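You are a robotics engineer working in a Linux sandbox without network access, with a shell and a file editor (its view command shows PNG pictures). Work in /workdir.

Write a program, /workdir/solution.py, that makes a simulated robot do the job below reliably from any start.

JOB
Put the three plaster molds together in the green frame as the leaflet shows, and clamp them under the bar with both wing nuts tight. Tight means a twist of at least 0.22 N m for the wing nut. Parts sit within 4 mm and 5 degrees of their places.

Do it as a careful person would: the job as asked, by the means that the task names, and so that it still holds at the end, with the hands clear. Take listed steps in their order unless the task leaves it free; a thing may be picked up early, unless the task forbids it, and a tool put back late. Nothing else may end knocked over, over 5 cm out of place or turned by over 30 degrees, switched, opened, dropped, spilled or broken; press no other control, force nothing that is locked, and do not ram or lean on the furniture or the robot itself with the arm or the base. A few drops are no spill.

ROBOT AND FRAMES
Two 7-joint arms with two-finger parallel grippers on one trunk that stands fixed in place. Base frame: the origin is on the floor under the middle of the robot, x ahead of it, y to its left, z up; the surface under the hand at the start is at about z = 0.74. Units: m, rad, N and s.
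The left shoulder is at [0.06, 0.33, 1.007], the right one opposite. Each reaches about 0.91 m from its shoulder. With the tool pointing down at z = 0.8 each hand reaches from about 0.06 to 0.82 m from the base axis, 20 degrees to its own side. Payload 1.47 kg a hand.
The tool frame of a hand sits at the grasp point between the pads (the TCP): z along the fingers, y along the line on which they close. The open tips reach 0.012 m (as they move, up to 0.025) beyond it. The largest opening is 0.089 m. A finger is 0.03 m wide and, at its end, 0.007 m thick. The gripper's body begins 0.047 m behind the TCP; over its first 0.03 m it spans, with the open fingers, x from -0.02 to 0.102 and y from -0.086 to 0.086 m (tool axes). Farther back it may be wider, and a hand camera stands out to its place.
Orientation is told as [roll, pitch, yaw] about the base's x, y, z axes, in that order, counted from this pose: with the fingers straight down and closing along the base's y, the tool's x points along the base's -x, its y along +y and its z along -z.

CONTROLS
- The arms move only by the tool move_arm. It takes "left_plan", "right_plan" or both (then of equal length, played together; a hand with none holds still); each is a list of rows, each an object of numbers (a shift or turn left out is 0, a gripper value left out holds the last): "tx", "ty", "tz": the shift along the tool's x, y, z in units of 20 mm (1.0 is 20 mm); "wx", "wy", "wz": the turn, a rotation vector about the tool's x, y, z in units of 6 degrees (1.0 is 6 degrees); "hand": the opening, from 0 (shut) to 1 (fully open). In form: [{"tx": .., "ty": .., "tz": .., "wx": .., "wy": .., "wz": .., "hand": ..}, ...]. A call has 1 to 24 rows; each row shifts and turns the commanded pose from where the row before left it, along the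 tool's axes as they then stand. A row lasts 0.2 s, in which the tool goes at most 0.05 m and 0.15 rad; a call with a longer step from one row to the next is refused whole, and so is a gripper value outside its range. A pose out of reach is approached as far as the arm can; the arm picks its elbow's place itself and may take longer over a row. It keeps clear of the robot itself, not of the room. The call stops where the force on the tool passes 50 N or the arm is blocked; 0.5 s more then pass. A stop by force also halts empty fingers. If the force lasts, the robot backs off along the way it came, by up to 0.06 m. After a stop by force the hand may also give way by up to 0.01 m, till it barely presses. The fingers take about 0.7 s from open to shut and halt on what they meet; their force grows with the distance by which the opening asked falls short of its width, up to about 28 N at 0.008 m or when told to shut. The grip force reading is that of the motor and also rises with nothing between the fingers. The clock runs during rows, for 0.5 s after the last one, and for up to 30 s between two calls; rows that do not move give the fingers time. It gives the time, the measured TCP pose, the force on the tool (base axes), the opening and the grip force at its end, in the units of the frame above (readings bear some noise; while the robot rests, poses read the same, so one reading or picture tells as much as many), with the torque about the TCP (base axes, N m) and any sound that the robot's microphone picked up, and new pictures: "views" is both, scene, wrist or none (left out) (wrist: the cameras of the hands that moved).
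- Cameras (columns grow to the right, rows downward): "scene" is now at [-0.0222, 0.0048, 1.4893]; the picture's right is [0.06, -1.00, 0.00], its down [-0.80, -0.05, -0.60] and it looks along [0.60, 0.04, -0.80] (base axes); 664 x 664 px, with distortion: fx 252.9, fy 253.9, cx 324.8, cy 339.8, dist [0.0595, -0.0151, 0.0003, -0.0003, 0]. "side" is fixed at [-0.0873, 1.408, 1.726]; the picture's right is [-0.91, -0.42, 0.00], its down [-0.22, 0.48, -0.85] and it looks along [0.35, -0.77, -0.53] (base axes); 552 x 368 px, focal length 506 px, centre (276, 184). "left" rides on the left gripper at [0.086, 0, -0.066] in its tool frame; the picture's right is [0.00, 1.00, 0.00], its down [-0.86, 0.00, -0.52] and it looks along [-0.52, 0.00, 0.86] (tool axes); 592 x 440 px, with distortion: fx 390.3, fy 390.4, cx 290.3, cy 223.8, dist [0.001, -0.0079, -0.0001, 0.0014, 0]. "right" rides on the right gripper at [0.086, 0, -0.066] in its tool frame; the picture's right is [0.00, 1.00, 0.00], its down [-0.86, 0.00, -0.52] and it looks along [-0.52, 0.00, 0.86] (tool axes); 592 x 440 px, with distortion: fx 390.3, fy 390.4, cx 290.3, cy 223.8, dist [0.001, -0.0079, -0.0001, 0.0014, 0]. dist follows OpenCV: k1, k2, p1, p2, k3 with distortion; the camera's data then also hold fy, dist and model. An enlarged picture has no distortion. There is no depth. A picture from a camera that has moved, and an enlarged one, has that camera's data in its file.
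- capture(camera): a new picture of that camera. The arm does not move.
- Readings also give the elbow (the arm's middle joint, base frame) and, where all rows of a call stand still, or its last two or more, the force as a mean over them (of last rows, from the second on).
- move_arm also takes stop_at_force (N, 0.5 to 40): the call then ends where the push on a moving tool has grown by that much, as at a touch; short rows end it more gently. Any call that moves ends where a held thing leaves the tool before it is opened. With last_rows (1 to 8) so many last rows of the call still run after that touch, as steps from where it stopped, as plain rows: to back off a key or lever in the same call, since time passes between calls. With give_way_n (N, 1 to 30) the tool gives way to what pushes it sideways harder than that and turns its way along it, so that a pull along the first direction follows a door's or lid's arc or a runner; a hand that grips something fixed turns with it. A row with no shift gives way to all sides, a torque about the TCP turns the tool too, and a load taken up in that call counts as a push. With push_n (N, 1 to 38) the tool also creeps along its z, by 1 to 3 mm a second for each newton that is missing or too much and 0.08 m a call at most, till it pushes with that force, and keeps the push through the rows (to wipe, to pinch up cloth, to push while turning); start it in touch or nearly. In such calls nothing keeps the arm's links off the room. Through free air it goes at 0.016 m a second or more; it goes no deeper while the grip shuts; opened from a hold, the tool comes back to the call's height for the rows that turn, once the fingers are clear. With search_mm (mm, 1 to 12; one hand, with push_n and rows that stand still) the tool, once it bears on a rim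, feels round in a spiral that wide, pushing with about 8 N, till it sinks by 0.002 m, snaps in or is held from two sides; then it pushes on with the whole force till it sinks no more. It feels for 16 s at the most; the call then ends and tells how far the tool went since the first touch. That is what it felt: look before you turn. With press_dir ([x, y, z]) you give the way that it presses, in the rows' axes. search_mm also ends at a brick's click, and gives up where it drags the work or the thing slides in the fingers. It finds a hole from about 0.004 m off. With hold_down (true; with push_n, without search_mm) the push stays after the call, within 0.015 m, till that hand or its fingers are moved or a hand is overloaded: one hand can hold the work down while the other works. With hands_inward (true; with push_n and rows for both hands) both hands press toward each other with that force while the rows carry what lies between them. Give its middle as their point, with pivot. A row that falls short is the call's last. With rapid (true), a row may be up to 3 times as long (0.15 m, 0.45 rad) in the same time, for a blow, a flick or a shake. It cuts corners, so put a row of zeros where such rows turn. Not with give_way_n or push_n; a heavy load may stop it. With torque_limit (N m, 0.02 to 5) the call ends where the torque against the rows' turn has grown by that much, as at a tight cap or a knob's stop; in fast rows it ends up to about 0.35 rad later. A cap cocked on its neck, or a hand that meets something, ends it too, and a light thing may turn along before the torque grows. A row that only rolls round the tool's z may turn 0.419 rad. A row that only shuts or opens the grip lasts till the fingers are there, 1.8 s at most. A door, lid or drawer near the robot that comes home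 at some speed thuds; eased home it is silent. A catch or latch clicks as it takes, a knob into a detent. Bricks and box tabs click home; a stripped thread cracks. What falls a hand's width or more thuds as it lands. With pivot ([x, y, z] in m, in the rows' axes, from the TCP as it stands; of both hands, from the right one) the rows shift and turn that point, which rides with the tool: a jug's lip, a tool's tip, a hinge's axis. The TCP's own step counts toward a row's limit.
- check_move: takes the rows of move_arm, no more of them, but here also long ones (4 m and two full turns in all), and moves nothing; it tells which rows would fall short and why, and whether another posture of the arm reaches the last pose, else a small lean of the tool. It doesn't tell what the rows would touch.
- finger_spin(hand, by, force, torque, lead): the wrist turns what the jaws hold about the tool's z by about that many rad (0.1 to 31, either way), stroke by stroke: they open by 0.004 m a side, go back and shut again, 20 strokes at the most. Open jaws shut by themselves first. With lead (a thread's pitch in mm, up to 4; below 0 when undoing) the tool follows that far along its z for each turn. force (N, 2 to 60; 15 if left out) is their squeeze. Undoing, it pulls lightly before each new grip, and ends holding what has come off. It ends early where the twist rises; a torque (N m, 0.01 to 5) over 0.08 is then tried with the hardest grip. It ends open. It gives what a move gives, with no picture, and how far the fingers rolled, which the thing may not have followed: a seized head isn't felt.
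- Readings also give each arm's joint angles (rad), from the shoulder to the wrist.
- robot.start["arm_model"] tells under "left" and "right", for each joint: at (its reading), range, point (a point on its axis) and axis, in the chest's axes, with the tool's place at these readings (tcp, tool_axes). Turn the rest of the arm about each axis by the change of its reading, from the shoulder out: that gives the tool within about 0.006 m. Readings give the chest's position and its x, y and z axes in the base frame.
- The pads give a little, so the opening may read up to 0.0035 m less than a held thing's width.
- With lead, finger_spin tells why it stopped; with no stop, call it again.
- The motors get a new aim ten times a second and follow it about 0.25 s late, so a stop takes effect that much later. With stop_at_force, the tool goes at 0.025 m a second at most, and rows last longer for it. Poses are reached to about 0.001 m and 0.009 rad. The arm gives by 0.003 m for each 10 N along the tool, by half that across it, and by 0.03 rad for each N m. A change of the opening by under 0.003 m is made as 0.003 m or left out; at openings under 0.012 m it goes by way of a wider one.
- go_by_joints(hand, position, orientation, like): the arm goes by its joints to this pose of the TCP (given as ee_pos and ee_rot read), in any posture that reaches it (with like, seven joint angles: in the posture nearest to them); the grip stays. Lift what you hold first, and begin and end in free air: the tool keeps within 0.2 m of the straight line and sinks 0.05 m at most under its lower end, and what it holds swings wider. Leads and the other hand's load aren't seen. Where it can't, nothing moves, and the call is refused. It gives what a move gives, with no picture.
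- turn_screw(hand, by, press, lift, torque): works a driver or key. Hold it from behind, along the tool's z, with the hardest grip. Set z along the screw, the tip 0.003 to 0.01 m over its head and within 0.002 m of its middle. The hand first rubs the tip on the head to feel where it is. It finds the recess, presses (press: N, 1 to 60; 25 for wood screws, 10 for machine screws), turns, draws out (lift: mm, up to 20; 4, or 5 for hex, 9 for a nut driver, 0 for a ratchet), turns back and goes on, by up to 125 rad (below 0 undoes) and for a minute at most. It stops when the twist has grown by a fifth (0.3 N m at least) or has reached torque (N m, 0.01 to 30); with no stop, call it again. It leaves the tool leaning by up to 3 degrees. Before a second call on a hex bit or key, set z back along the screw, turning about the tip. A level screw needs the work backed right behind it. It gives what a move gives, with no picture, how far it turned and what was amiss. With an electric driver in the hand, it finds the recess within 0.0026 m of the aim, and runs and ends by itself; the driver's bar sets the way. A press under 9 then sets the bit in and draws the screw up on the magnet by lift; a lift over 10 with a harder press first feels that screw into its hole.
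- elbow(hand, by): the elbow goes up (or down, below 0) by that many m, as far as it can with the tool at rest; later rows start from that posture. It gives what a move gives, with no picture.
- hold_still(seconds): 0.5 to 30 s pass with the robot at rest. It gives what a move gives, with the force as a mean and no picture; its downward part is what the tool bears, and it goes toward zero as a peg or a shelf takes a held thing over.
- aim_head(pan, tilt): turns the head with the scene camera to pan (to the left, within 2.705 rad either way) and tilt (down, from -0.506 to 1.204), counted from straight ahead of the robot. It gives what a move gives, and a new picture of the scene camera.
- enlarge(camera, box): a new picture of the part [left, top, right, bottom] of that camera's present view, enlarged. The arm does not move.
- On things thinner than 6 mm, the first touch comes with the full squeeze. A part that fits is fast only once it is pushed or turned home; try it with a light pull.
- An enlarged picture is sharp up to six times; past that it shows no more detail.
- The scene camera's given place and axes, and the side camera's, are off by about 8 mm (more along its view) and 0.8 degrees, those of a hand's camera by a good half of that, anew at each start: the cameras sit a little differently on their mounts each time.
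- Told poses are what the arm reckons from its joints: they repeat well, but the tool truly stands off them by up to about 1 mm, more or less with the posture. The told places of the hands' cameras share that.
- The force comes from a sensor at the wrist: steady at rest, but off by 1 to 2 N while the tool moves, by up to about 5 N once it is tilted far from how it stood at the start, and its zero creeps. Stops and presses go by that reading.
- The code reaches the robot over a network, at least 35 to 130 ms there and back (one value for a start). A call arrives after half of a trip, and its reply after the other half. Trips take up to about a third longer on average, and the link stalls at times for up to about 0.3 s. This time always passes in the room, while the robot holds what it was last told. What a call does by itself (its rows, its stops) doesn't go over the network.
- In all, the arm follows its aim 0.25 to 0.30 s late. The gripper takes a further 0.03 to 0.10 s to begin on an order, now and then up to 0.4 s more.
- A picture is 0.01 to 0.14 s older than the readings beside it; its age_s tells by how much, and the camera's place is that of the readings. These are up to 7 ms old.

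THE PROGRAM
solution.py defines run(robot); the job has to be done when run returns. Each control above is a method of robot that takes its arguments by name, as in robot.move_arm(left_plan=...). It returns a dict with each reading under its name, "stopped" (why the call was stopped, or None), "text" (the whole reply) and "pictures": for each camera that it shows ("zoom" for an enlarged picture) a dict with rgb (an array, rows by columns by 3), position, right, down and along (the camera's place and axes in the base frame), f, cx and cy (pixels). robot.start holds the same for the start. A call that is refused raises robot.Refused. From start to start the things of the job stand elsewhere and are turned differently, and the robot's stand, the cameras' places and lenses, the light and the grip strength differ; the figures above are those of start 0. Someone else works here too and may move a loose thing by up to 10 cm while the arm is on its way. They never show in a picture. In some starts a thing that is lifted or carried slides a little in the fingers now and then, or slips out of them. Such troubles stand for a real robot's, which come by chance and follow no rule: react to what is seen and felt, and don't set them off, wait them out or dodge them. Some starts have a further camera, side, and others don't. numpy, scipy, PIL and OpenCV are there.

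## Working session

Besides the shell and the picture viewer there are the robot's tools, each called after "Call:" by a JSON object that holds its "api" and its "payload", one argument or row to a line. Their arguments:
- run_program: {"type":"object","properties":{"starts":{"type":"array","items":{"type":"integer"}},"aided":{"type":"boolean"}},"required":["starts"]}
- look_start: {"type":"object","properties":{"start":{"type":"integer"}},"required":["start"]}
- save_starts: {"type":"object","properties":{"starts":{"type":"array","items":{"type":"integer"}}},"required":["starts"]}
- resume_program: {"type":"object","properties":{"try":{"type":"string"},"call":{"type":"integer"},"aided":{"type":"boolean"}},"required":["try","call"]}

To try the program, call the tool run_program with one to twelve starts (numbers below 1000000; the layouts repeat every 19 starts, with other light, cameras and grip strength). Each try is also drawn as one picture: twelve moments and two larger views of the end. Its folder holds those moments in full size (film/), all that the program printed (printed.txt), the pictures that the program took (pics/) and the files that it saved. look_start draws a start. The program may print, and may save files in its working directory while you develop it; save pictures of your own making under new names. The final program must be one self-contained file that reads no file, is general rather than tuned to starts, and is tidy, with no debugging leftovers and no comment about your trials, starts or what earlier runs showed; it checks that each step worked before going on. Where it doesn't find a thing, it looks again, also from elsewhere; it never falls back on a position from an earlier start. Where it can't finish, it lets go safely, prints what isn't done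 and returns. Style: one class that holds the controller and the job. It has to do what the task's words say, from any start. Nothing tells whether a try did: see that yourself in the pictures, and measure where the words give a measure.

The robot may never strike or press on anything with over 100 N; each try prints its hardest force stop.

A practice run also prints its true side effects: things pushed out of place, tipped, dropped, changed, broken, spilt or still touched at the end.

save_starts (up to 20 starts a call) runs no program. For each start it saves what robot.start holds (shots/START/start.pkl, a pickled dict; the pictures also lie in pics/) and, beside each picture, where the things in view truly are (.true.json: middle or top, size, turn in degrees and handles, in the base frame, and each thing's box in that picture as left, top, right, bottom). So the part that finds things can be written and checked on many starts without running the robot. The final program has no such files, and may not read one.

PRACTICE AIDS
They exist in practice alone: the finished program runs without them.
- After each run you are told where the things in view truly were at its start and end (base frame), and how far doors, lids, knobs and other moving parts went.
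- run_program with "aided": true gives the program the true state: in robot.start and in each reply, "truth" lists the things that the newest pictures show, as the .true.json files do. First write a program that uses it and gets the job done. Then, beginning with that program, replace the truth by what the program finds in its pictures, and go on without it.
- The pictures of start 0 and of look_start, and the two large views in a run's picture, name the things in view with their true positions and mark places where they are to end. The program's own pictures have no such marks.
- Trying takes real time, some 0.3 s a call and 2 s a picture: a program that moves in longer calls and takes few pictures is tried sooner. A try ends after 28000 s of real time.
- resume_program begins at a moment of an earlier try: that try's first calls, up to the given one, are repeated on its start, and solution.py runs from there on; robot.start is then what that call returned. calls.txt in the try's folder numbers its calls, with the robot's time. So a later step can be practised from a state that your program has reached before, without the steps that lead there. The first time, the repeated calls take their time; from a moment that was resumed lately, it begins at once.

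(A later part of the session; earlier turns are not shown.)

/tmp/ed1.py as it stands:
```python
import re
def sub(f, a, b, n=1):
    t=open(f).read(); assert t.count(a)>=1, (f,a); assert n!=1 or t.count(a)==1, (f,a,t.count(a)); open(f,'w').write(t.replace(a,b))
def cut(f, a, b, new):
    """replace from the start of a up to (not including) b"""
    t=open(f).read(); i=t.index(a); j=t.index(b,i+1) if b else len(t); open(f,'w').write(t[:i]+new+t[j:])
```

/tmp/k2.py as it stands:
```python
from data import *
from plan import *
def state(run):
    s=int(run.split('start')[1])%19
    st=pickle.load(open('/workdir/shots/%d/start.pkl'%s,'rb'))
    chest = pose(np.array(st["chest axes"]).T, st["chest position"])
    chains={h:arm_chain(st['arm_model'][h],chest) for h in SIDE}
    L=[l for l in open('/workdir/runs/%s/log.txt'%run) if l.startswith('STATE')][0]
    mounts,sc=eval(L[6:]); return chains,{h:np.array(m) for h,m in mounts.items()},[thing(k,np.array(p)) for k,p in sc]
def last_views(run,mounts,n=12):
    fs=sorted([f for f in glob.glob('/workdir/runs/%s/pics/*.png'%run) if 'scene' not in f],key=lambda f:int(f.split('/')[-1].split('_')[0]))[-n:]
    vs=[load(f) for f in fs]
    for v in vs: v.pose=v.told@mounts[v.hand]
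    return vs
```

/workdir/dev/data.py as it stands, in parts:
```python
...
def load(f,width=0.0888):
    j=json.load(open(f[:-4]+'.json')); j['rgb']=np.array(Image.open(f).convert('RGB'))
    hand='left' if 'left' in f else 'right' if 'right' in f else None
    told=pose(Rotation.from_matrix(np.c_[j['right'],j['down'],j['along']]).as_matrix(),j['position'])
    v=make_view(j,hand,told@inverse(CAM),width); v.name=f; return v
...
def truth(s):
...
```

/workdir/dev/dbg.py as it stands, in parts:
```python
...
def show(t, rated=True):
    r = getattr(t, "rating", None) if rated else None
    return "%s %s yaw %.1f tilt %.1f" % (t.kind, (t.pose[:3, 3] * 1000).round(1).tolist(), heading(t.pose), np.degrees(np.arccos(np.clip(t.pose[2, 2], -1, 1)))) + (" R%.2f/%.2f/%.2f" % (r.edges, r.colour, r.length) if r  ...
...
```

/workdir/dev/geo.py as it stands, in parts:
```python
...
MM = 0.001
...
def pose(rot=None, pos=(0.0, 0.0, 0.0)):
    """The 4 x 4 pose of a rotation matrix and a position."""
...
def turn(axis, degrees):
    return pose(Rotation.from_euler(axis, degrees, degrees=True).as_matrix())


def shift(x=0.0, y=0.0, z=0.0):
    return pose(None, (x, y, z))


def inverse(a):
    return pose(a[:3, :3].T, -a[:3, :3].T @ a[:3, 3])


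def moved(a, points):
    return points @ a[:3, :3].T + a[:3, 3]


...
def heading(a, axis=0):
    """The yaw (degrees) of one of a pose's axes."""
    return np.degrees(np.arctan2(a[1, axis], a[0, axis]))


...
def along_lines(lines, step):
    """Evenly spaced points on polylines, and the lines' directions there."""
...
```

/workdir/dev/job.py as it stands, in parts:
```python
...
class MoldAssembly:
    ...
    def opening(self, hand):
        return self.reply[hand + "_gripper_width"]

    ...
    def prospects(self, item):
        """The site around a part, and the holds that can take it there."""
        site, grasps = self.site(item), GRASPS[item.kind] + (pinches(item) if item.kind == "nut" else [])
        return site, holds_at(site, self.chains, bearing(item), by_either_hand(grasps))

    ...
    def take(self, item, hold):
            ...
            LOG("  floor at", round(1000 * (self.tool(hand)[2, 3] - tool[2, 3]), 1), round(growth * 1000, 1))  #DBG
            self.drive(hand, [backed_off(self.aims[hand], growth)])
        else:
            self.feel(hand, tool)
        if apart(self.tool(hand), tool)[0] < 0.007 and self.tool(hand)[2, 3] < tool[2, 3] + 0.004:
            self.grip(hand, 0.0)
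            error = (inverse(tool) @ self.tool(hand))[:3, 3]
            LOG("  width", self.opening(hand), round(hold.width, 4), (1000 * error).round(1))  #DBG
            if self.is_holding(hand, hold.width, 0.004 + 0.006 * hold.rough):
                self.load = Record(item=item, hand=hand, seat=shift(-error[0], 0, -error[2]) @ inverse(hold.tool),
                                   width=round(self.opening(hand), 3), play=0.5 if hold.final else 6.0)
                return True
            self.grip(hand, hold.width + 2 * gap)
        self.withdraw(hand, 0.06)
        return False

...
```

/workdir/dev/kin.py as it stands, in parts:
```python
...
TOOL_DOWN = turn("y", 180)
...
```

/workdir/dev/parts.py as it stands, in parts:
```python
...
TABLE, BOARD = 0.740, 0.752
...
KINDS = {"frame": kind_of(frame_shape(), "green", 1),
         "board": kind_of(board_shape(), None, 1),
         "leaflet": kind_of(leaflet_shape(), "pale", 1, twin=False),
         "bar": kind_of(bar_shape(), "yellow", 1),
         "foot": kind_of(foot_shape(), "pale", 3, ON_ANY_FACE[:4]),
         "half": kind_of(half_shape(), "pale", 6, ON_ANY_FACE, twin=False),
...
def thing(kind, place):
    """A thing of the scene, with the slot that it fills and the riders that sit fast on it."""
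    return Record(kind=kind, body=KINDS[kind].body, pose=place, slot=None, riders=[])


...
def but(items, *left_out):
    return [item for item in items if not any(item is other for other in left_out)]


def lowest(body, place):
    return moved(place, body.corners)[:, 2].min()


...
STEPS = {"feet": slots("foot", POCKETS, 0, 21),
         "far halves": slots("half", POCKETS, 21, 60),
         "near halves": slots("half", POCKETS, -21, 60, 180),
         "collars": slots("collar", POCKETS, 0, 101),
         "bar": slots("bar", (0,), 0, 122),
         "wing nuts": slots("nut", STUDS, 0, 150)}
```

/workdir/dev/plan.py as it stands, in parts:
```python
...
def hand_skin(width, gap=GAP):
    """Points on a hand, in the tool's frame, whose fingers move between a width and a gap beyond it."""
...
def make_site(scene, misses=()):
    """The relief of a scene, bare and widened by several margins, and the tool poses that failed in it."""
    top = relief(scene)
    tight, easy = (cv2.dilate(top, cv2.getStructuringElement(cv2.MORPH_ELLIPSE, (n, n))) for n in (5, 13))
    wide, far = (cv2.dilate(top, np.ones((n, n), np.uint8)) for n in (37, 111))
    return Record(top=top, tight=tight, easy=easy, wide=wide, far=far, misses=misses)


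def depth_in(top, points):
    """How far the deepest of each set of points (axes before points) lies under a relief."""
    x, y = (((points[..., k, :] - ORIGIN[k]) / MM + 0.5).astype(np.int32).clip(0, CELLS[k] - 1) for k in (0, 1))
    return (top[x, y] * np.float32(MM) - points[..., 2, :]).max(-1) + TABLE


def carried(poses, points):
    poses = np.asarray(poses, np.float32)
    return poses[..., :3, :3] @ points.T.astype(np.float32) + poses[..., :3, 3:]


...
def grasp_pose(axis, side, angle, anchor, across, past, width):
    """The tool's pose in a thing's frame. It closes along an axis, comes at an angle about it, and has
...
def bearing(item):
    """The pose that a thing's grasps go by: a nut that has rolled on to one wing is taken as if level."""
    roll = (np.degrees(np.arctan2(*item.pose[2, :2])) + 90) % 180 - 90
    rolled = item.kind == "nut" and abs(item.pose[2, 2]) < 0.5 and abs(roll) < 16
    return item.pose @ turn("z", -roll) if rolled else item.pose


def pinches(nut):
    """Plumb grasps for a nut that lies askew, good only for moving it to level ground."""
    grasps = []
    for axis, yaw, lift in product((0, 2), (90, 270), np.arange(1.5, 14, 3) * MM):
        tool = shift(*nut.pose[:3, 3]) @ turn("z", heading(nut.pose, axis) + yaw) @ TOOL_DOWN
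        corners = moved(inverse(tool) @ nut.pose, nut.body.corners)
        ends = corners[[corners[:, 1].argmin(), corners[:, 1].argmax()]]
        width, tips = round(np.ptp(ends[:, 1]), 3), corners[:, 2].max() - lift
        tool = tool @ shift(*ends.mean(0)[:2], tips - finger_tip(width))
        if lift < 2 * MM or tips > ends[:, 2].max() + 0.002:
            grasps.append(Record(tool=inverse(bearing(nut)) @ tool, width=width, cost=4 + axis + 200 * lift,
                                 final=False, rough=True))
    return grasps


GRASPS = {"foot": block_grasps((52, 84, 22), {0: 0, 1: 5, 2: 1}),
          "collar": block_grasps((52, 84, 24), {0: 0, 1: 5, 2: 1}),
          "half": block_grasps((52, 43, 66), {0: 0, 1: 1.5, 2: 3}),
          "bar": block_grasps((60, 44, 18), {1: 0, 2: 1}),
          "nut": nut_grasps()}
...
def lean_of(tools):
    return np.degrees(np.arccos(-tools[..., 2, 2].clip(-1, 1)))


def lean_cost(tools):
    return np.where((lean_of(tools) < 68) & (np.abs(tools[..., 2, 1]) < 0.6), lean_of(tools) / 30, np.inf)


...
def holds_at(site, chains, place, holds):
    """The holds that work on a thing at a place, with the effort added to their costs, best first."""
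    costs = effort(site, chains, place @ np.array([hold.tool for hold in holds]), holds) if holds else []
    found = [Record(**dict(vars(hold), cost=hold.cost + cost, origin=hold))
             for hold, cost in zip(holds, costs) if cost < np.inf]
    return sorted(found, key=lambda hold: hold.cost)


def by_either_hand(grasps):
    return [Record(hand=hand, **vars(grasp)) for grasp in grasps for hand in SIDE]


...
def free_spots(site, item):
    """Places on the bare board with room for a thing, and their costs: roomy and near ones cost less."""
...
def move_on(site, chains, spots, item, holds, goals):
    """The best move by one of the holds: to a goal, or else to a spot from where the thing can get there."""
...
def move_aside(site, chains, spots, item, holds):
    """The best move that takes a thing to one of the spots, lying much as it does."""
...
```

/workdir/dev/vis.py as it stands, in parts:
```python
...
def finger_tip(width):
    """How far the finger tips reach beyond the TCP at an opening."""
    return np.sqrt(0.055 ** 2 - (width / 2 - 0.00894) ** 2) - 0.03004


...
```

View /tmp/m2.png

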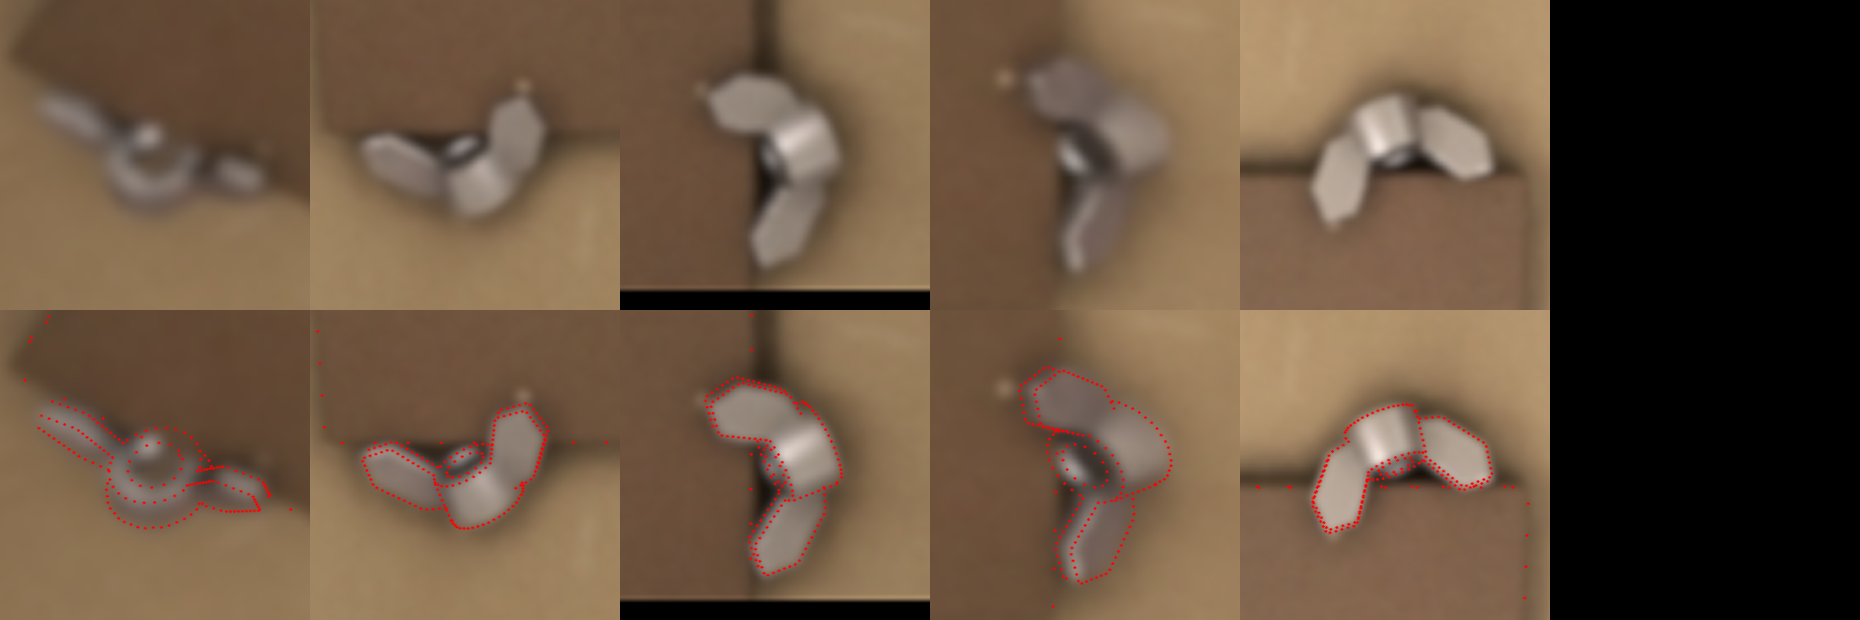

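```bash
cd /workdir/dev && cat > /tmp/t12.py <<'EOF'
from data import *
for s in range(19):
    T=truth(s); fr=T[-1][1]
    print(s,'frame',fr[:2].round(2),' | '.join('%s z%.3f yaw%4d tilt%4d'%((p[:2]-fr[:2]+(0.06,0)).round(3),p[2],y,t) for k,p,y,t in T if k=='nut'), ' odd:',[(k,round(t)) for k,p,y,t in T if k in('half','foot','collar') and 12<t])
EOF
./py /tmp/t12.py
```

```text
0 frame [0.61 0.05] [-0.19  0.2 ] z0.751 yaw 128 tilt   0 | [-0.13 -0.11] z0.763 yaw -90 tilt   0  odd: [('collar', 23), ('collar', 18)]
1 frame [ 0.51 -0.05] [-0.19  0.22] z0.751 yaw 113 tilt   0 | [-0.13 -0.03] z0.759 yaw-172 tilt 119  odd: [('collar', 13)]
2 frame [0.46 0.05] [-0.16 -0.15] z0.757 yaw -44 tilt 141 | [-0.12 -0.05] z0.759 yaw  47 tilt 119  odd: [('foot', 15)]
3 frame [0.46 0.  ] [-0.14 -0.02] z0.759 yaw 152 tilt 119 | [-0.15  0.04] z0.759 yaw 135 tilt 119  odd: [('foot', 13), ('half', 90)]
4 frame [0.46 0.  ] [-0.14  0.16] z0.759 yaw-150 tilt 119 | [-0.14 -0.07] z0.759 yaw-173 tilt 119  odd: []
5 frame [0.56 0.05] [-0.13 -0.1 ] z0.759 yaw  68 tilt 119 | [-0.15 -0.01] z0.759 yaw  94 tilt 119  odd: [('foot', 16)]
6 frame [0.51 0.05] [-0.11  0.21] z0.759 yaw  40 tilt 119 | [-0.13 -0.39] z0.753 yaw-163 tilt  69  odd: []
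7 frame [ 0.51 -0.05] [-0.12 -0.05] z0.759 yaw   4 tilt 119 | [-0.12 -0.12] z0.759 yaw 116 tilt 119  odd: [('collar', 17), ('foot', 13)]
8 frame [0.56 0.1 ] [-0.17 -0.  ] z0.757 yaw-172 tilt 140 | [-0.15  0.16] z0.759 yaw 120 tilt 119  odd: [('foot', 17), ('collar', 16), ('collar', 22), ('foot', 13)]
9 frame [0.51 0.05] [-0.13  0.15] z0.759 yaw -17 tilt 119 | [-0.17  0.01] z0.751 yaw 129 tilt  84  odd: [('foot', 13)]
10 frame [ 0.56 -0.05] [-0.14  0.17] z0.759 yaw 132 tilt 119 | [-0.16 -0.11] z0.757 yaw-179 tilt 141  odd: []
11 frame [0.46 0.  ] [-0.15  0.07] z0.759 yaw  43 tilt 119 | [-0.13 -0.09] z0.759 yaw-136 tilt 119  odd: []
12 frame [ 0.46 -0.05] [-0.15  0.15] z0.759 yaw  17 tilt 119 | [-0.12 -0.21] z0.759 yaw  35 tilt 119  odd: []
13 frame [ 0.51 -0.05] [-0.16  0.03] z0.759 yaw  41 tilt 119 | [-0.12 -0.06] z0.759 yaw  -5 tilt 119  odd: [('collar', 16)]
14 frame [0.56 0.05] [-0.16  0.14] z0.759 yaw 116 tilt 119 | [-0.06 -0.22] z0.759 yaw-137 tilt 119  odd: []
15 frame [0.46 0.05] [-0.13 -0.03] z0.759 yaw  80 tilt 119 | [-0.14 -0.32] z0.759 yaw 103 tilt 119  odd: [('foot', 14)]
16 frame [0.51 0.  ] [-0.12  0.15] z0.759 yaw -22 tilt 119 | [-0.14 -0.  ] z0.759 yaw 131 tilt 119  odd: [('half', 90)]
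17 frame [0.51 0.  ] [-0.13  0.11] z0.763 yaw -90 tilt   0 | [-0.09 -0.23] z0.759 yaw -59 tilt 119  odd: [('half', 90), ('collar', 14)]
18 frame [0.56 0.  ] [-0.14  0.13] z0.759 yaw -10 tilt 119 | [-0.15  0.04] z0.759 yaw -23 tilt 123  odd: [('foot', 13)]
```

```bash
cd /workdir/dev && cat > /tmp/t13.py <<'EOF'
exec(open('/tmp/k2.py').read())
chains,mounts,sc=state('021_start44')
nut=[t for t in sc if t.kind=='nut' and t.pose[2,3]<0.8][0]
site=make_site(but(sc,nut))
for roll in (-16,-8,0,8,16):
  for past in (2,3.5):
    best=[]
    for across in (0,5,-5,9,-9,11,-11):
      gs=[grasp_pose(0,1,a,(0,0,2.4),across,past,0.046) for a in range(0,360,5)]
      tools=nut.pose@turn('z',roll)@np.array(gs); ok=np.isfinite(lean_cost(tools)); tools=tools[ok]
      d=depth_in(site.tight,carried(tools,hand_skin(0.046))); k=d.argmin()
      best.append('%d: %.1f(l%d)'%(across,1000*d[k],lean_of(tools[k])))
    print(roll,round(np.degrees(np.arcsin((nut.pose@turn('z',roll))[2,0]))),past,best)
EOF
./py /tmp/t13.py
```

```text
-16 -21 2 ['0: 7.1(l39)', '5: 8.4(l35)', '-5: 7.0(l39)', '9: 4.9(l22)', '-9: 6.8(l39)', '11: 0.1(l20)', '-11: 6.2(l43)']
-16 -21 3.5 ['0: 8.3(l39)', '5: 9.7(l35)', '-5: 9.4(l39)', '9: 7.0(l24)', '-9: 8.5(l43)', '11: 1.5(l20)', '-11: 7.3(l43)']
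-8 -13 2 ['0: 2.4(l35)', '5: 3.4(l26)', '-5: 2.1(l35)', '9: -3.9(l13)', '-9: 1.6(l35)', '11: -4.0(l13)', '-11: 1.1(l40)']
-8 -13 3.5 ['0: 4.1(l35)', '5: 5.1(l30)', '-5: 3.8(l35)', '9: -2.4(l13)', '-9: 3.4(l40)', '11: -2.5(l13)', '-11: 3.2(l40)']
0 -5 2 ['0: 0.4(l18)', '5: -0.1(l6)', '-5: 0.3(l18)', '9: -1.5(l5)', '-9: -0.4(l23)', '11: -1.5(l5)', '-11: -1.1(l28)']
0 -5 3.5 ['0: 1.8(l18)', '5: 2.0(l18)', '-5: 2.0(l18)', '9: 0.0(l5)', '-9: 1.1(l28)', '11: -0.1(l52)', '-11: 0.1(l38)']
8 2 2 ['0: 2.3(l3)', '5: 2.1(l3)', '-5: 2.2(l3)', '9: 2.0(l3)', '-9: 2.0(l3)', '11: 1.9(l3)', '-11: 1.9(l3)']
8 2 3.5 ['0: 3.8(l3)', '5: 3.6(l3)', '-5: 3.7(l3)', '9: 3.5(l3)', '-9: 3.5(l3)', '11: 3.3(l52)', '-11: 3.4(l3)']
16 10 2 ['0: 6.6(l9)', '5: 6.4(l9)', '-5: 6.6(l10)', '9: 6.3(l9)', '-9: 6.4(l10)', '11: 6.2(l9)', '-11: 6.3(l10)']
16 10 3.5 ['0: 8.1(l9)', '5: 7.9(l9)', '-5: 8.1(l10)', '9: 7.8(l9)', '-9: 7.8(l10)', '11: 7.6(l52)', '-11: 7.7(l10)']
```

```bash
cd /workdir/dev && cat t1.py | head -40; ls /tmp/*.pkl /workdir/*.pkl /workdir/dev/*.pkl 2>/dev/null | head -30; ls -d ../runs/01[012]_*|tr '\n' ' '
```

```text
from dimfit import *
vs=[load(f) for f in sorted(glob.glob('/workdir/runs/005_start0/pics/*zoom.png'))[:9]]
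S=[0.0003]*3+[0.002]*3; S0=[0.00002]*3+[0.0001]*3
m=from_twist(np.array([3.95,-2.15,-6.1,0.87,2.07,3.24])/1000)
for ft,rh in ((6,4),(6,6),(8,5),(5,4)):
  items=[['frame',shift(.61,.05,.752)@turn('z',-90),S0],['bar',shift(.49,.05,.761)@turn('z',-90),S0],['foot',shift(.492,.284,.763)@turn('z',29),S]]
  D,cams,m2=dimfit(vs,items,'ft pw pd rim rh sh rw rd rw2 rd2 rz'.split(),{**models.D,'ft':ft,'rh':rh},Rs=(5,5,4,4,4,3,3,3,3),mount=m)
print('RIGHT')
vs=[load(f) for f in sorted(glob.glob('/workdir/runs/003_start0/pics/*zoom.png'))[4:]]+[load(f) for f in sorted(glob.glob('/workdir/runs/003_start0/pics/*right.png'))[2:]]
items=[['bar',shift(.49,.05,.761)@turn('z',-90),S0],['half',shift(.559,-.169,.785)@turn('z',-31)@shift(0,.001),S],['half',shift(.41,-.177,.785)@turn('z',-123)@shift(0,.001),S],['nut',shift(.42,-.06,.752)@turn('z',-90),S]]
D,cams,m=dimfit(vs[6:],items[:3],[],models.D,Rs=(30,30,24,24,20,16,12,10,8,6,4),vs=(1e-5,1e-5))
D,cams,m=dimfit(vs,items,[],models.D,Rs=(16,12,10,8,6,4),mount=m)
D,cams,m=dimfit(vs,items,'n0 n1 nh wx0 wz0 wx1 wz1 wx2 wz2 wx3 wz3 wx4 wz4 wt nb'.split(),models.D,Rs=(16,16,12,12,10,10,8,8,6,6,4),mount=m)
sheet(vs[:6],cams,items,D,'/tmp/a.png')
/tmp/S.pkl
/tmp/cal.pkl
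/tmp/scene19.pkl
/tmp/scene20.pkl
/tmp/scene21.pkl
/tmp/scene22.pkl
/tmp/scene23.pkl
/tmp/scene24.pkl
/tmp/scene25.pkl
/tmp/scene26.pkl
/tmp/scene28.pkl
/tmp/scene29.pkl
/tmp/scene30.pkl
/tmp/scene31.pkl
/tmp/scene32.pkl
/tmp/scene33.pkl
/tmp/scene34.pkl
/tmp/scene35.pkl
/tmp/scene36.pkl
/tmp/scene37.pkl
/tmp/scene8.pkl
/tmp/z.pkl
../runs/010_start19 ../runs/010_start8 ../runs/011_start20 ../runs/011_start21 ../runs/011_start22 ../runs/011_start23 ../runs/011_start24 ../runs/011_start25 ../runs/011_start26 ../runs/011_start28 ../runs/011_start29 ../runs/012_start30 ../runs/012_start31 ../runs/012_start32 ../runs/012_start33 ../runs/012_start34 ../runs/012_start35 ../runs/012_start36 ../runs/012_start37 
```

```bash
cd /workdir/dev && cat > /tmp/e5.py <<'EOF'
exec(open('/tmp/ed1.py').read())
P,J='/workdir/dev/plan.py','/workdir/dev/job.py'
cut(P,'def pinches(nut):','GRASPS = {','''def pinches(nut):
    """Shallow grasps for a nut that lies askew, as on the board's edge: by the tips of its wings, or plumb."""
    grasps = [(nut.pose @ grasp_pose(0, side, angle, (0, 0, 2.4), across, 2, 0.046), 0.046, 3.5 + (across / 12) ** 2)
              for side, angle, across in product((1, -1), range(0, 360, 10), (0, 6, -6, 10, -10))]
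    for axis, yaw, lift in product((0, 2), (90, 270), np.arange(1.5, 14, 3) * MM):
        tool = shift(*nut.pose[:3, 3]) @ turn("z", heading(nut.pose, axis) + yaw) @ TOOL_DOWN
        corners = moved(inverse(tool) @ nut.pose, nut.body.corners)
        ends = corners[[corners[:, 1].argmin(), corners[:, 1].argmax()]]
        width, tips = round(np.ptp(ends[:, 1]), 3), corners[:, 2].max() - lift
        if lift < 2 * MM or tips > ends[:, 2].max() + 0.002:
            grasps.append((tool @ shift(*ends.mean(0)[:2], tips - finger_tip(width)), width, 4 + axis + 200 * lift))
    return [Record(tool=inverse(bearing(nut)) @ tool, width=width, cost=cost, final=False, rough=True)
            for tool, width, cost in grasps]


''')
sub(J,'''                self.load = Record(item=item, hand=hand, seat=shift(-error[0], 0, -error[2]) @ inverse(hold.tool),
                                   width=round(self.opening(hand), 3), play=0.5 if hold.final else 6.0)
''','''                seat = inverse(tool) @ item.pose if hold.rough else inverse(hold.tool)
                self.load = Record(item=item, hand=hand, seat=shift(-error[0], 0, -error[2]) @ seat,
                                   width=round(self.opening(hand), 3), play=0.5 if hold.final else 6.0)
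''')
EOF
python /tmp/e5.py; ./py -c "
import pickle
d=pickle.load(open('/tmp/scene25.pkl','rb')); print(type(d), len(d), type(d[0]), str(d[0])[:200])"
```

```text
<class 'tuple'> 3 <class 'dict'> {'left': array([[ 9.99992546e-01, -1.21645802e-03,  3.66443914e-03,
        -4.73793285e-03],
       [ 1.20681829e-03,  9.99995809e-01,  2.63167808e-03,
         4.65293546e-04],
       [-3.66762511e-
```

```bash
cd /workdir/dev && cat > /tmp/t14.py <<'EOF'
exec(open('/tmp/k2.py').read())
from scipy.optimize import minimize
chains,mounts,sc=state('021_start44')
sc=[t for t in sc if t.kind!='nut']; board=sc[1]; fr=sc[0]
body=KINDS['nut'].body; P=np.r_[body.points,body.corners]; com=np.array([0,0,-0.0035])
def height(R,xy):
    q=(P-com)@R.T; w=q+(*xy,0); l=moved(inverse(board.pose),w)
    out=np.maximum(np.abs(l[:,0])-0.39,np.abs(l[:,1])-0.165)
    floor=TABLE+0.012*np.clip(1-out/0.002,0,1)
    return (floor-q[:,2]).max()
rng=np.random.default_rng(int(sys.argv[1])); site=make_site(sc)
goals=[fr.pose@s@turn('z',a) for s in STEPS['wing nuts'][1] for a in range(0,360,90)]
bad=[]
for k in range(int(sys.argv[2])):
    side=rng.integers(3); d=rng.uniform(-0.006,0.016)
    l=(rng.uniform(-0.36,0.36),-0.165-d,0) if side<2 else (rng.choice([-1,1])*(0.39+d),rng.uniform(-0.15,0.1),0)
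    xy=moved(board.pose,np.array(l))[:2]
    R0=(turn('z',rng.uniform(0,360))@turn('x',rng.choice([119,119,97,0])))[:3,:3]
    f=lambda v: height(Rotation.from_rotvec([v[0],v[1],0]).as_matrix()@R0,xy)*1000
    r=minimize(f,[0,0],method='Nelder-Mead',options=dict(initial_simplex=[[0,0],[.1,0],[0,.1]],xatol=1e-3,fatol=1e-3))
    R=Rotation.from_rotvec([*r.x,0]).as_matrix()@R0
    nut=thing('nut',pose(R,np.r_[xy,r.fun/1000]-R@com))
    t0=time.time()
    holds=holds_at(site,chains,bearing(nut),by_either_hand(GRASPS['nut']+pinches(nut)))
    mv=move_on(site,chains,free_spots(site,nut),nut,holds,goals)
    print(k,'d%.0f'%(d*1000),show(nut),'holds',len(holds),'->',mv and (round(mv.cost,1),mv.hold.width,mv.hold.rough,mv.final),'%.1fs'%(time.time()-t0),flush=True)
    if not mv: bad.append(nut.pose)
pickle.dump(bad,open('/tmp/bad%s.pkl'%sys.argv[1],'wb'))
EOF
(timeout 500 ./py /tmp/t14.py 1 30 > /tmp/o1.txt &  timeout 500 ./py /tmp/t14.py 2 30 > /tmp/o2.txt; wait); cat /tmp/o1.txt /tmp/o2.txt | sed 's/nut    //' | cut -c1-150
```

```text
0 d15 [268.13 303.29 748.69] yaw -17.9 up [ 0.3   0.95 -0.06] tilt 93.2 holds 0 -> None 0.3s
1 d3 [ 284.01 -183.72  755.59] yaw 150.0 up [-0.34  0.68 -0.65] tilt 130.7 holds 4 -> None 5.1s
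2 d-5 [ 289.68 -128.7   759.87] yaw -166.3 up [ 0.22  0.97 -0.12] tilt 96.8 holds 215 -> (np.float64(6.2), 0.046, False, False) 2.2s
3 d11 [374.48 452.04 752.03] yaw 163.3 up [ 0. -0.  1.] tilt 0.2 holds 26 -> (np.float64(1.5), 0.0033, False, True) 0.3s
4 d3 [284.69 264.23 756.26] yaw 94.4 up [ 0.    0.97 -0.24] tilt 103.8 holds 5 -> (np.float64(11.3), 0.046, True, False) 1.1s
5 d0 [543.18 438.25 758.76] yaw -13.8 up [ 0.02  0.9  -0.44] tilt 116.2 holds 111 -> (np.float64(8.1), 0.046, False, False) 1.1s
6 d6 [281.31 209.64 753.26] yaw 54.8 up [ 0.36  0.86 -0.37] tilt 111.7 holds 0 -> None 0.2s
7 d5 [276.43 327.07 760.97] yaw -128.3 up [-0.44  0.45  0.77] tilt 39.4 holds 27 -> (np.float64(5.6), 0.046, False, False) 1.2s
8 d7 [ 275.31 -250.07  757.98] yaw 21.3 up [ 0.76 -0.17  0.63] tilt 50.8 holds 0 -> None 0.1s
9 d4 [ 316.32 -345.39  761.86] yaw -133.7 up [-0.41 -0.33  0.85] tilt 31.6 holds 95 -> (np.float64(2.4), 0.0033, False, True) 0.6s
10 d7 [ 510.54 -342.64  752.51] yaw -177.0 up [-0.02  0.96  0.28] tilt 73.5 holds 0 -> None 0.2s
11 d11 [ 334.6  -350.92  752.02] yaw -66.3 up [-0.32  0.89 -0.34] tilt 109.7 holds 0 -> None 0.2s
12 d11 [ 504.68 -351.14  750.65] yaw 71.6 up [ 0.32  0.93 -0.21] tilt 102.0 holds 0 -> None 0.2s
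13 d13 [ 270.52 -212.25  749.78] yaw -43.5 up [ 0.21  0.92 -0.34] tilt 110.0 holds 0 -> None 0.3s
14 d0 [281.05 407.42 758.69] yaw -127.4 up [ 0.02  0.98 -0.22] tilt 102.4 holds 42 -> (np.float64(9.5), 0.046, False, False) 4.8s
15 d12 [275.33 206.73 750.71] yaw 78.8 up [0.18 0.98 0.12] tilt 83.2 holds 14 -> None 4.8s
16 d12 [ 544.52 -352.1   751.58] yaw 54.8 up [ 0.27  0.88 -0.4 ] tilt 113.3 holds 0 -> None 0.2s
17 d14 [270.05 105.22 754.45] yaw -148.6 up [-0.34 -0.08  0.94] tilt 20.1 holds 104 -> (np.float64(1.6), 0.0033, False, True) 0.3s
18 d9 [ 274.55 -252.62  750.47] yaw -63.0 up [ 0.08  0.72 -0.69] tilt 134.0 holds 0 -> None 0.2s
19 d9 [493.94 448.68 753.24] yaw 66.2 up [-0.34  0.86  0.38] tilt 67.8 holds 4 -> (np.float64(8.5), 0.046, True, False) 1.1s
20 d-5 [ 509.18 -334.59  756.92] yaw 53.9 up [ 0.34  0.49 -0.8 ] tilt 143.2 holds 6 -> (np.float64(14.3), 0.046, True, False) 5.8s
21 d1 [286.72 -88.73 758.6 ] yaw 68.2 up [0.19 0.83 0.53] tilt 58.0 holds 63 -> (np.float64(7.5), 0.046, True, False) 2.3s
22 d-6 [291.72 224.58 759.86] yaw 151.6 up [ 0.22  0.97 -0.12] tilt 97.1 holds 159 -> (np.float64(7.0), 0.046, False, False) 2.3s
23 d8 [274.27 136.9  749.38] yaw -98.9 up [-0.    0.67 -0.75] tilt 138.2 holds 0 -> None 0.3s
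24 d3 [ 279.66 -211.74  755.96] yaw -132.7 up [-0.09  0.91 -0.39] tilt 113.2 holds 25 -> (np.float64(11.5), 0.046, True, False) 4.9s
25 d2 [ 349.59 -343.94  754.38] yaw 0.3 up [-0.15  0.86 -0.48] tilt 119.0 holds 1 -> None 6.5s
26 d-0 [287.36 357.91 758.71] yaw 92.8 up [-0.    0.88 -0.47] tilt 118.1 holds 18 -> (np.float64(9.0), 0.046, False, False) 6.1s
27 d9 [ 335.15 -346.06  750.17] yaw 142.2 up [0.38 0.92 0.06] tilt 86.3 holds 0 -> None 0.4s
28 d9 [274.88  85.08 753.17] yaw -148.9 up [-0.32  0.83 -0.45] tilt 116.9 holds 0 -> None 0.3s
29 d10 [ 415.23 -346.6   749.97] yaw 138.7 up [0.37 0.93 0.05] tilt 87.3 holds 0 -> None 0.3s
0 d1 [503.95 438.94 758.76] yaw 33.1 up [-0.03  0.9  -0.44] tilt 116.1 holds 110 -> (np.float64(8.5), 0.046, False, False) 1.8s
1 d10 [275.35 271.88 749.97] yaw 21.8 up [0.37 0.93 0.05] tilt 87.3 holds 0 -> None 0.3s
2 d8 [279.23   3.59 750.17] yaw 56.2 up [0.38 0.92 0.06] tilt 86.3 holds 0 -> None 0.4s
3 d9 [276.75 102.8  752.53] yaw -154.3 up [-0.52 -0.81  0.29] tilt 73.4 holds 0 -> None 0.2s
4 d9 [348.31 450.96 753.03] yaw 124.6 up [-0.3   0.83 -0.47] tilt 117.7 holds 0 -> None 0.2s
5 d14 [ 274.85 -146.59  749.51] yaw 113.1 up [-0.35  0.94  0.01] tilt 89.3 holds 0 -> None 0.2s
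6 d4 [ 476.38 -345.5   754.06] yaw 38.4 up [ 0.23  0.83 -0.5 ] tilt 120.2 holds 43 -> (np.float64(8.8), 0.046, False, False) 4.4s
7 d-2 [ 285.63 -224.75  756.92] yaw -110.0 up [-0.34  0.49 -0.8 ] tilt 143.2 holds 5 -> None 4.5s
8 d8 [426.03 451.09 751.91] yaw -147.3 up [ 0.18  0.76 -0.62] tilt 128.2 holds 0 -> None 0.2s
9 d4 [ 280.03 -231.9   762.31] yaw -134.7 up [-0.38  0.35  0.86] tilt 30.8 holds 34 -> (np.float64(5.1), 0.046, False, False) 1.4s
10 d5 [278.3  -88.23 761.49] yaw 118.2 up [-0.26 -0.45  0.85] tilt 31.6 holds 617 -> (np.float64(1.8), 0.046, False, False) 2.0s
11 d-1 [ 326.63 -341.53  758.53] yaw 14.4 up [-0.19  0.96 -0.22] tilt 102.5 holds 104 -> (np.float64(7.1), 0.046, False, False) 1.7s
12 d4 [507.59 446.99 762.07] yaw 143.4 up [-0.34  0.43  0.84] tilt 32.9 holds 151 -> (np.float64(1.7), 0.0033, False, True) 0.6s
13 d7 [ 493.85 -342.98  751.63] yaw 149.2 up [ 0.27  0.95 -0.17] tilt 99.9 holds 0 -> None 0.2s
14 d-2 [285.86 282.04 756.92] yaw -137.3 up [-0.34  0.49 -0.8 ] tilt 143.2 holds 4 -> None 4.8s
15 d-6 [ 292.68 -191.72  759.07] yaw 35.8 up [-0.    0.86 -0.51] tilt 120.6 holds 158 -> (np.float64(8.2), 0.046, False, False) 5.1s
16 d5 [280.6  -32.69 757.61] yaw 176.3 up [-0.43  0.9  -0.1 ] tilt 95.9 holds 8 -> (np.float64(11.7), 0.046, True, False) 1.1s
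17 d11 [452.81 454.91 749.44] yaw -176.8 up [0.22 0.98 0.01] tilt 89.5 holds 141 -> (np.float64(5.2), 0.046, False, False) 1.6s
18 d-1 [286.1  -85.63 764.  ] yaw -160.2 up [0. 0. 1.] tilt 0.0 holds 742 -> (np.float64(0.8), 0.0033, False, True) 0.5s
19 d1 [ 281.85 -257.66  755.95] yaw -77.8 up [-0.09  0.91 -0.39] tilt 113.3 holds 0 -> None 0.3s
20 d1 [280.38 401.67 757.93] yaw -61.2 up [ 0.13  0.96 -0.26] tilt 105.2 holds 17 -> (np.float64(10.1), 0.046, False, False) 5.3s
21 d-5 [ 291.76 -293.29  759.87] yaw 158.0 up [-0.22  0.97 -0.12] tilt 96.8 holds 72 -> (np.float64(6.7), 0.046, False, False) 2.0s
22 d-5 [291.69 131.98 759.07] yaw 131.8 up [ 0.    0.86 -0.51] tilt 120.6 holds 194 -> (np.float64(12.0), 0.046, True, False) 1.3s
23 d-6 [ 337.72 -333.55  764.  ] yaw 75.6 up [0. 0. 1.] tilt 0.0 holds 159 -> (np.float64(2.0), 0.0033, False, True) 0.5s
24 d1 [287.   -30.35 758.25] yaw 98.6 up [-0.18  0.79  0.59] tilt 53.7 holds 7 -> (np.float64(9.6), np.float64(0.046), True, False) 1.8s
25 d15 [349.77 458.58 747.08] yaw -157.3 up [ 0.    0.86 -0.51] tilt 120.5 holds 2 -> (np.float64(12.8), 0.046, True, False) 4.8s
26 d-5 [ 347.99 -331.5   759.74] yaw 159.9 up [-0.22  0.96  0.18] tilt 79.7 holds 179 -> (np.float64(4.4), 0.046, False, False) 1.7s
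27 d14 [ 499.22 -352.85  752.  ] yaw 19.0 up [0. 0. 1.] tilt 0.0 holds 37 -> (np.float64(0.9), 0.0033, False, True) 0.3s
28 d8 [ 325.75 -346.56  754.26] yaw 95.0 up [ 0.27  0.96 -0.1 ] tilt 95.6 holds 33 -> (np.float64(9.3), 0.046, True, False) 1.5s
29 d2 [281.35  88.93 763.37] yaw -70.9 up [0.08 0.21 0.97] tilt 13.1 holds 738 -> (np.float64(1.3), 0.0033, False, True) 1.0s
```

```bash
cd /workdir/dev && cat > /tmp/e6.py <<'EOF'
exec(open('/tmp/ed1.py').read())
P,J='/workdir/dev/plan.py','/workdir/dev/job.py'
cut(P,'def pinches(nut):','GRASPS = {','''def bite(points, slack=0.0):
    """Where the pads meet a thing, whose points are given from the middle of the finger tips; None if they miss."""
    points = points[(np.abs(points[:, 0]) < 0.012 + slack) & (points[:, 2] < slack - MM)]
    return points[[points[:, 1].argmin(), points[:, 1].argmax()]] if len(points) > 20 else None


def plumb_pinches(site, nut):
    """Plumb pinches of a nut, as deep as there is room for, as (tool pose, width, cost). They cost more
    where the pads don't meet it face to face, or meet a slope with their edges."""
    facets = [solid[facet] for solid in nut.body.solids for facet in ConvexHull(solid).simplices]
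    points = moved(nut.pose, along_lines(facets, MM)[0])
    for yaw, across in product(range(0, 360, 15), np.arange(-16, 17, 4) * MM):
        tips = shift(*nut.pose[:2, 3], lowest(nut.body, nut.pose)) @ turn("z", yaw) @ TOOL_DOWN @ shift(across)
        for _ in range(2):
            ends = bite(moved(inverse(tips), points))
            if ends is not None:
                width = round(ends[1, 1] - ends[0, 1], 3)
                tool = tips @ shift(0, ends[:, 1].mean(), -finger_tip(width))
                rise = shift(z=max(0.0, depth_in(site.tight, carried(tool, hand_skin(width))) + MM))
                tips = rise @ tips
        if ends is not None and width > 0.008:
            skew = np.linalg.norm((ends[1] - ends[0])[::2]) / width
            slope = np.abs(bite(moved(inverse(tips), points), 0.002) - ends)[:, 1].max() / 0.002
            if skew < 0.8 and slope < 2:
                yield rise @ tool, width, 4 + 4 * skew + 2 * slope


def pinches(site, nut):
    """Grasps for a nut that lies askew, as at the board's edge: shallow ones by its wings' tips, and plumb ones."""
    grasps = [(nut.pose @ grasp_pose(0, side, angle, (0, 0, 2.4), across, 2, 0.046), 0.046, 3.5 + (across / 12) ** 2)
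              for side, angle, across in product((1, -1), range(0, 360, 10), (0, 6, -6, 10, -10))]
    return [Record(tool=inverse(bearing(nut)) @ tool, width=width, cost=cost, final=False, rough=True)
            for tool, width, cost in grasps + list(plumb_pinches(site, nut))]


''')
cut(J,'''        site, grasps = self.site(item), GRASPS''','''        return site, holds_at(''','''        site = self.site(item)
        grasps = GRASPS[item.kind] + (pinches(site, item) if item.kind == "nut" else [])
''')
sub(J,"0.004 + 0.006 * hold.rough","0.03 if hold.rough else 0.004")
sub('/tmp/t14.py',"pinches(nut)","pinches(site,nut)")
sub('/tmp/t14.py',"    print(k,","    mv=mv or move_aside(site,chains,free_spots(site,nut),nut,holds)\n    print(k,")
sub('/tmp/t14.py',"(round(mv.cost,1),mv.hold.width,mv.hold.rough,mv.final)","'%.1f w%.3f %s hold %.1f'%(mv.cost,mv.hold.width,'rough'*mv.hold.rough,min(h.cost for h in holds))")
EOF
python /tmp/e6.py; (timeout 500 ./py /tmp/t14.py 1 30 > /tmp/o1.txt &  timeout 500 ./py /tmp/t14.py 2 30 > /tmp/o2.txt; wait); cat /tmp/o1.txt /tmp/o2.txt | sed 's/nut    \[.*\] yaw/yaw/' | grep "rough\|None" | cut -c1-150
```

```text
0 d15 yaw -17.9 up [ 0.3   0.95 -0.06] tilt 93.2 holds 0 -> None 0.8s
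1 d3 yaw 150.0 up [-0.34  0.68 -0.65] tilt 130.7 holds 355 -> 13.2 w0.042 rough hold 5.1 6.8s
4 d3 yaw 94.4 up [ 0.    0.97 -0.24] tilt 103.8 holds 47 -> 11.3 w0.046 rough hold 6.1 2.2s
6 d6 yaw 54.8 up [ 0.36  0.86 -0.37] tilt 111.7 holds 279 -> 13.1 w0.016 rough hold 5.1 7.0s
8 d7 yaw 21.3 up [ 0.76 -0.17  0.63] tilt 50.8 holds 35 -> 7.1 w0.021 rough hold 6.9 7.3s
10 d7 yaw -177.0 up [-0.02  0.96  0.28] tilt 73.5 holds 153 -> 7.8 w0.045 rough hold 5.0 2.2s
11 d11 yaw -66.3 up [-0.32  0.89 -0.34] tilt 109.7 holds 174 -> 13.2 w0.038 rough hold 6.6 6.9s
12 d11 yaw 71.6 up [ 0.32  0.93 -0.21] tilt 102.0 holds 169 -> 11.8 w0.020 rough hold 5.3 5.1s
13 d13 yaw -43.5 up [ 0.21  0.92 -0.34] tilt 110.0 holds 248 -> 11.5 w0.020 rough hold 5.6 4.9s
15 d12 yaw 78.8 up [0.18 0.98 0.12] tilt 83.2 holds 322 -> 10.5 w0.029 rough hold 5.5 1.9s
16 d12 yaw 54.8 up [ 0.27  0.88 -0.4 ] tilt 113.3 holds 143 -> 12.4 w0.038 rough hold 5.3 5.4s
18 d9 yaw -63.0 up [ 0.08  0.72 -0.69] tilt 134.0 holds 16 -> 9.4 w0.032 rough hold 9.2 5.6s
19 d9 yaw 66.2 up [-0.34  0.86  0.38] tilt 67.8 holds 88 -> 8.5 w0.046 rough hold 5.7 1.5s
20 d-5 yaw 53.9 up [ 0.34  0.49 -0.8 ] tilt 143.2 holds 175 -> 14.1 w0.043 rough hold 4.9 6.1s
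21 d1 yaw 68.2 up [0.19 0.83 0.53] tilt 58.0 holds 388 -> 6.9 w0.046 rough hold 4.3 1.5s
23 d8 yaw -98.9 up [-0.    0.67 -0.75] tilt 138.2 holds 350 -> 13.4 w0.045 rough hold 5.1 7.0s
24 d3 yaw -132.7 up [-0.09  0.91 -0.39] tilt 113.2 holds 299 -> 11.0 w0.046 rough hold 4.2 7.5s
25 d2 yaw 0.3 up [-0.15  0.86 -0.48] tilt 119.0 holds 155 -> 13.5 w0.046 rough hold 6.9 6.7s
27 d9 yaw 142.2 up [0.38 0.92 0.06] tilt 86.3 holds 173 -> 11.2 w0.030 rough hold 6.8 2.2s
28 d9 yaw -148.9 up [-0.32  0.83 -0.45] tilt 116.9 holds 280 -> 12.6 w0.038 rough hold 5.4 6.9s
29 d10 yaw 138.7 up [0.37 0.93 0.05] tilt 87.3 holds 170 -> 10.3 w0.028 rough hold 6.0 2.1s
1 d10 yaw 21.8 up [0.37 0.93 0.05] tilt 87.3 holds 7 -> 11.7 w0.014 rough hold 8.1 1.4s
2 d8 yaw 56.2 up [0.38 0.92 0.06] tilt 86.3 holds 338 -> 9.8 w0.014 rough hold 5.6 1.6s
3 d9 yaw -154.3 up [-0.52 -0.81  0.29] tilt 73.4 holds 345 -> 9.3 w0.013 rough hold 5.7 1.5s
4 d9 yaw 124.6 up [-0.3   0.83 -0.47] tilt 117.7 holds 145 -> 13.5 w0.038 rough hold 6.1 5.4s
5 d14 yaw 113.1 up [-0.35  0.94  0.01] tilt 89.3 holds 364 -> 9.5 w0.029 rough hold 5.6 1.6s
7 d-2 yaw -110.0 up [-0.34  0.49 -0.8 ] tilt 143.2 holds 212 -> 18.9 w0.038 rough hold 5.1 7.4s
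8 d8 yaw -147.3 up [ 0.18  0.76 -0.62] tilt 128.2 holds 155 -> 13.0 w0.040 rough hold 5.6 7.8s
13 d7 yaw 149.2 up [ 0.27  0.95 -0.17] tilt 99.9 holds 171 -> 11.0 w0.032 rough hold 5.4 2.7s
14 d-2 yaw -137.3 up [-0.34  0.49 -0.8 ] tilt 143.2 holds 28 -> 7.2 w0.021 rough hold 7.0 9.6s
16 d5 yaw 176.3 up [-0.43  0.9  -0.1 ] tilt 95.9 holds 213 -> 11.7 w0.046 rough hold 5.6 1.6s
19 d1 yaw -77.8 up [-0.09  0.91 -0.39] tilt 113.3 holds 33 -> 7.8 w0.038 rough hold 7.2 9.0s
22 d-5 yaw 131.8 up [ 0.    0.86 -0.51] tilt 120.6 holds 539 -> 12.0 w0.046 rough hold 1.3 2.0s
24 d1 yaw 98.6 up [-0.18  0.79  0.59] tilt 53.7 holds 330 -> 6.9 w0.046 rough hold 5.0 2.4s
25 d15 yaw -157.3 up [ 0.    0.86 -0.51] tilt 120.5 holds 110 -> 12.5 w0.046 rough hold 5.8 7.3s
28 d8 yaw 95.0 up [ 0.27  0.96 -0.1 ] tilt 95.6 holds 124 -> 9.3 w0.046 rough hold 5.1 2.1s
```

```bash
cd /workdir/runs && grep -n "torque_limit" 021_start44/calls.txt | head -3 | cut -c1-250; sed -n '/DRAW/,$p' 021_start41/log.txt | grep -v "STATE\|frame\|saved\|depths" | cut -c1-190
```

```text
DRAW nut [459.1, -148.7, 895.3] yaw 114.1 tilt 0.2 right t 1164.8
  glance  nut [459.4, -149.0, 895.3] yaw 114.3 tilt 0.2 e0.84 c0.83 l0.25 moved [ 0.3 -0.3 -0.   0.  -0.   0.3] dz 0.4
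  width 0.004 0.0033 [0.2 0.7 0.6]
  regrip 0.004 [ 1.  -1.6  0.1] [ 0.1  -0.03 -0.01] [ 0.4593 -0.1494  0.9207]
  regrip 0.004 [ 0.3 -1.2  2.5] [0.14 0.   0.02] [ 0.4595 -0.1492  0.9208]
  regrip 0.004 [-0.2 -0.3  2.7] [0.14 0.   0.01] [ 0.4599 -0.1486  0.9206]
  stop stopped in row 3 (right hand): the torque grew by the amount asked [ 0.2 -0.6  0.4] [ 0.11 -0.07 -0.07]
DRAW nut [457.9, 151.8, 895.3] yaw 65.6 tilt 0.1 left t 1215.2
  glance  nut [459.1, 152.0, 895.3] yaw 65.9 tilt 0.1 e0.79 c0.81 l0.26 moved [ 1.3  0.1 -0.  -0.  -0.   0.2] dz 0.3
  width 0.004 0.0033 [-0.7  0.2 -0.4]
  regrip 0.004 [ 0.9 -1.6 -0.6] [ 0.    0.07 -0.03] [0.459  0.1512 0.9212]
  regrip 0.004 [ 1.1 -2.6 -0.2] [-0.02  0.06  0.01] [0.4589 0.1512 0.9196]
  stop stopped in row 12 (left hand): the torque grew by the amount asked [ 0.2 -0.8  0.2] [-0.03  0.06 -0.1 ]
DRAW nut [459.4, -148.5, 894.4] yaw 177.4 tilt 0.1 right t 1261.3
  glance  nut [458.9, -148.8, 894.4] yaw 177.3 tilt 0.1 e0.87 c0.94 l0.21 moved [-0.5 -0.3 -0.  -0.  -0.  -0.1] dz 0.2
  width 0.004 0.0033 [ 0.4  0.3 -0.2]
  twisted 0.18 85.5 [0.05 0.04 0.06 0.05 0.05 0.07 0.09 0.07 0.06 0.08 0.08 0.09 0.11 0.08 0.1  0.11 0.14 0.14 0.1  0.16 0.13 0.17 0.18 0.15 0.18 0.2 ]
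DRAW nut [458.4, 150.6, 891.7] yaw -153.3 tilt 0.1 left t 1308.1
  glance  nut [458.2, 152.1, 891.7] yaw -153.2 tilt 0.1 e0.87 c0.94 l0.21 moved [-0.3  1.5  0.  -0.  -0.   0.1] dz 0.3
  width 0.004 0.0033 [ 0.2  1.1 -0.8]
  twisted 0.3 4.0 [0.36 0.39]
DRAW nut [459.9, -147.4, 894.1] yaw 92.3 tilt 0.2 right t 1334.2
  glance  nut [459.0, -148.7, 894.1] yaw 92.6 tilt 0.2 e0.86 c0.93 l0.21 moved [-0.9 -1.3  0.   0.  -0.   0.3] dz 0.3
  width 0.004 0.0033 [-0.6  0.4 -0.4]
  twisted 0.34 50.7 [0.11 0.16 0.24 0.26 0.28 0.22 0.2  0.22 0.33 0.34 0.3  0.24 0.31 0.28 0.39 0.35]
DRAW nut [458.3, 150.5, 891.7] yaw -156.4 tilt 0.2 left t 1370.3
  glance  nut [458.2, 152.0, 891.7] yaw -156.1 tilt 0.2 e0.87 c0.94 l0.21 moved [-0.1  1.6 -0.  -0.  -0.   0.3] dz 0.3
  width 0.004 0.0033 [ 0.2  1.  -0.6]
  stop stopped in row 1 (left hand): the torque grew by the amount asked [ 3.4 -1.4 -0.5] [-0.01 -0.02  0.29]
  twisted 0.34 0.0 []
nuts at [np.float64(142.0), np.float64(139.7)]
END t 1399.3
```

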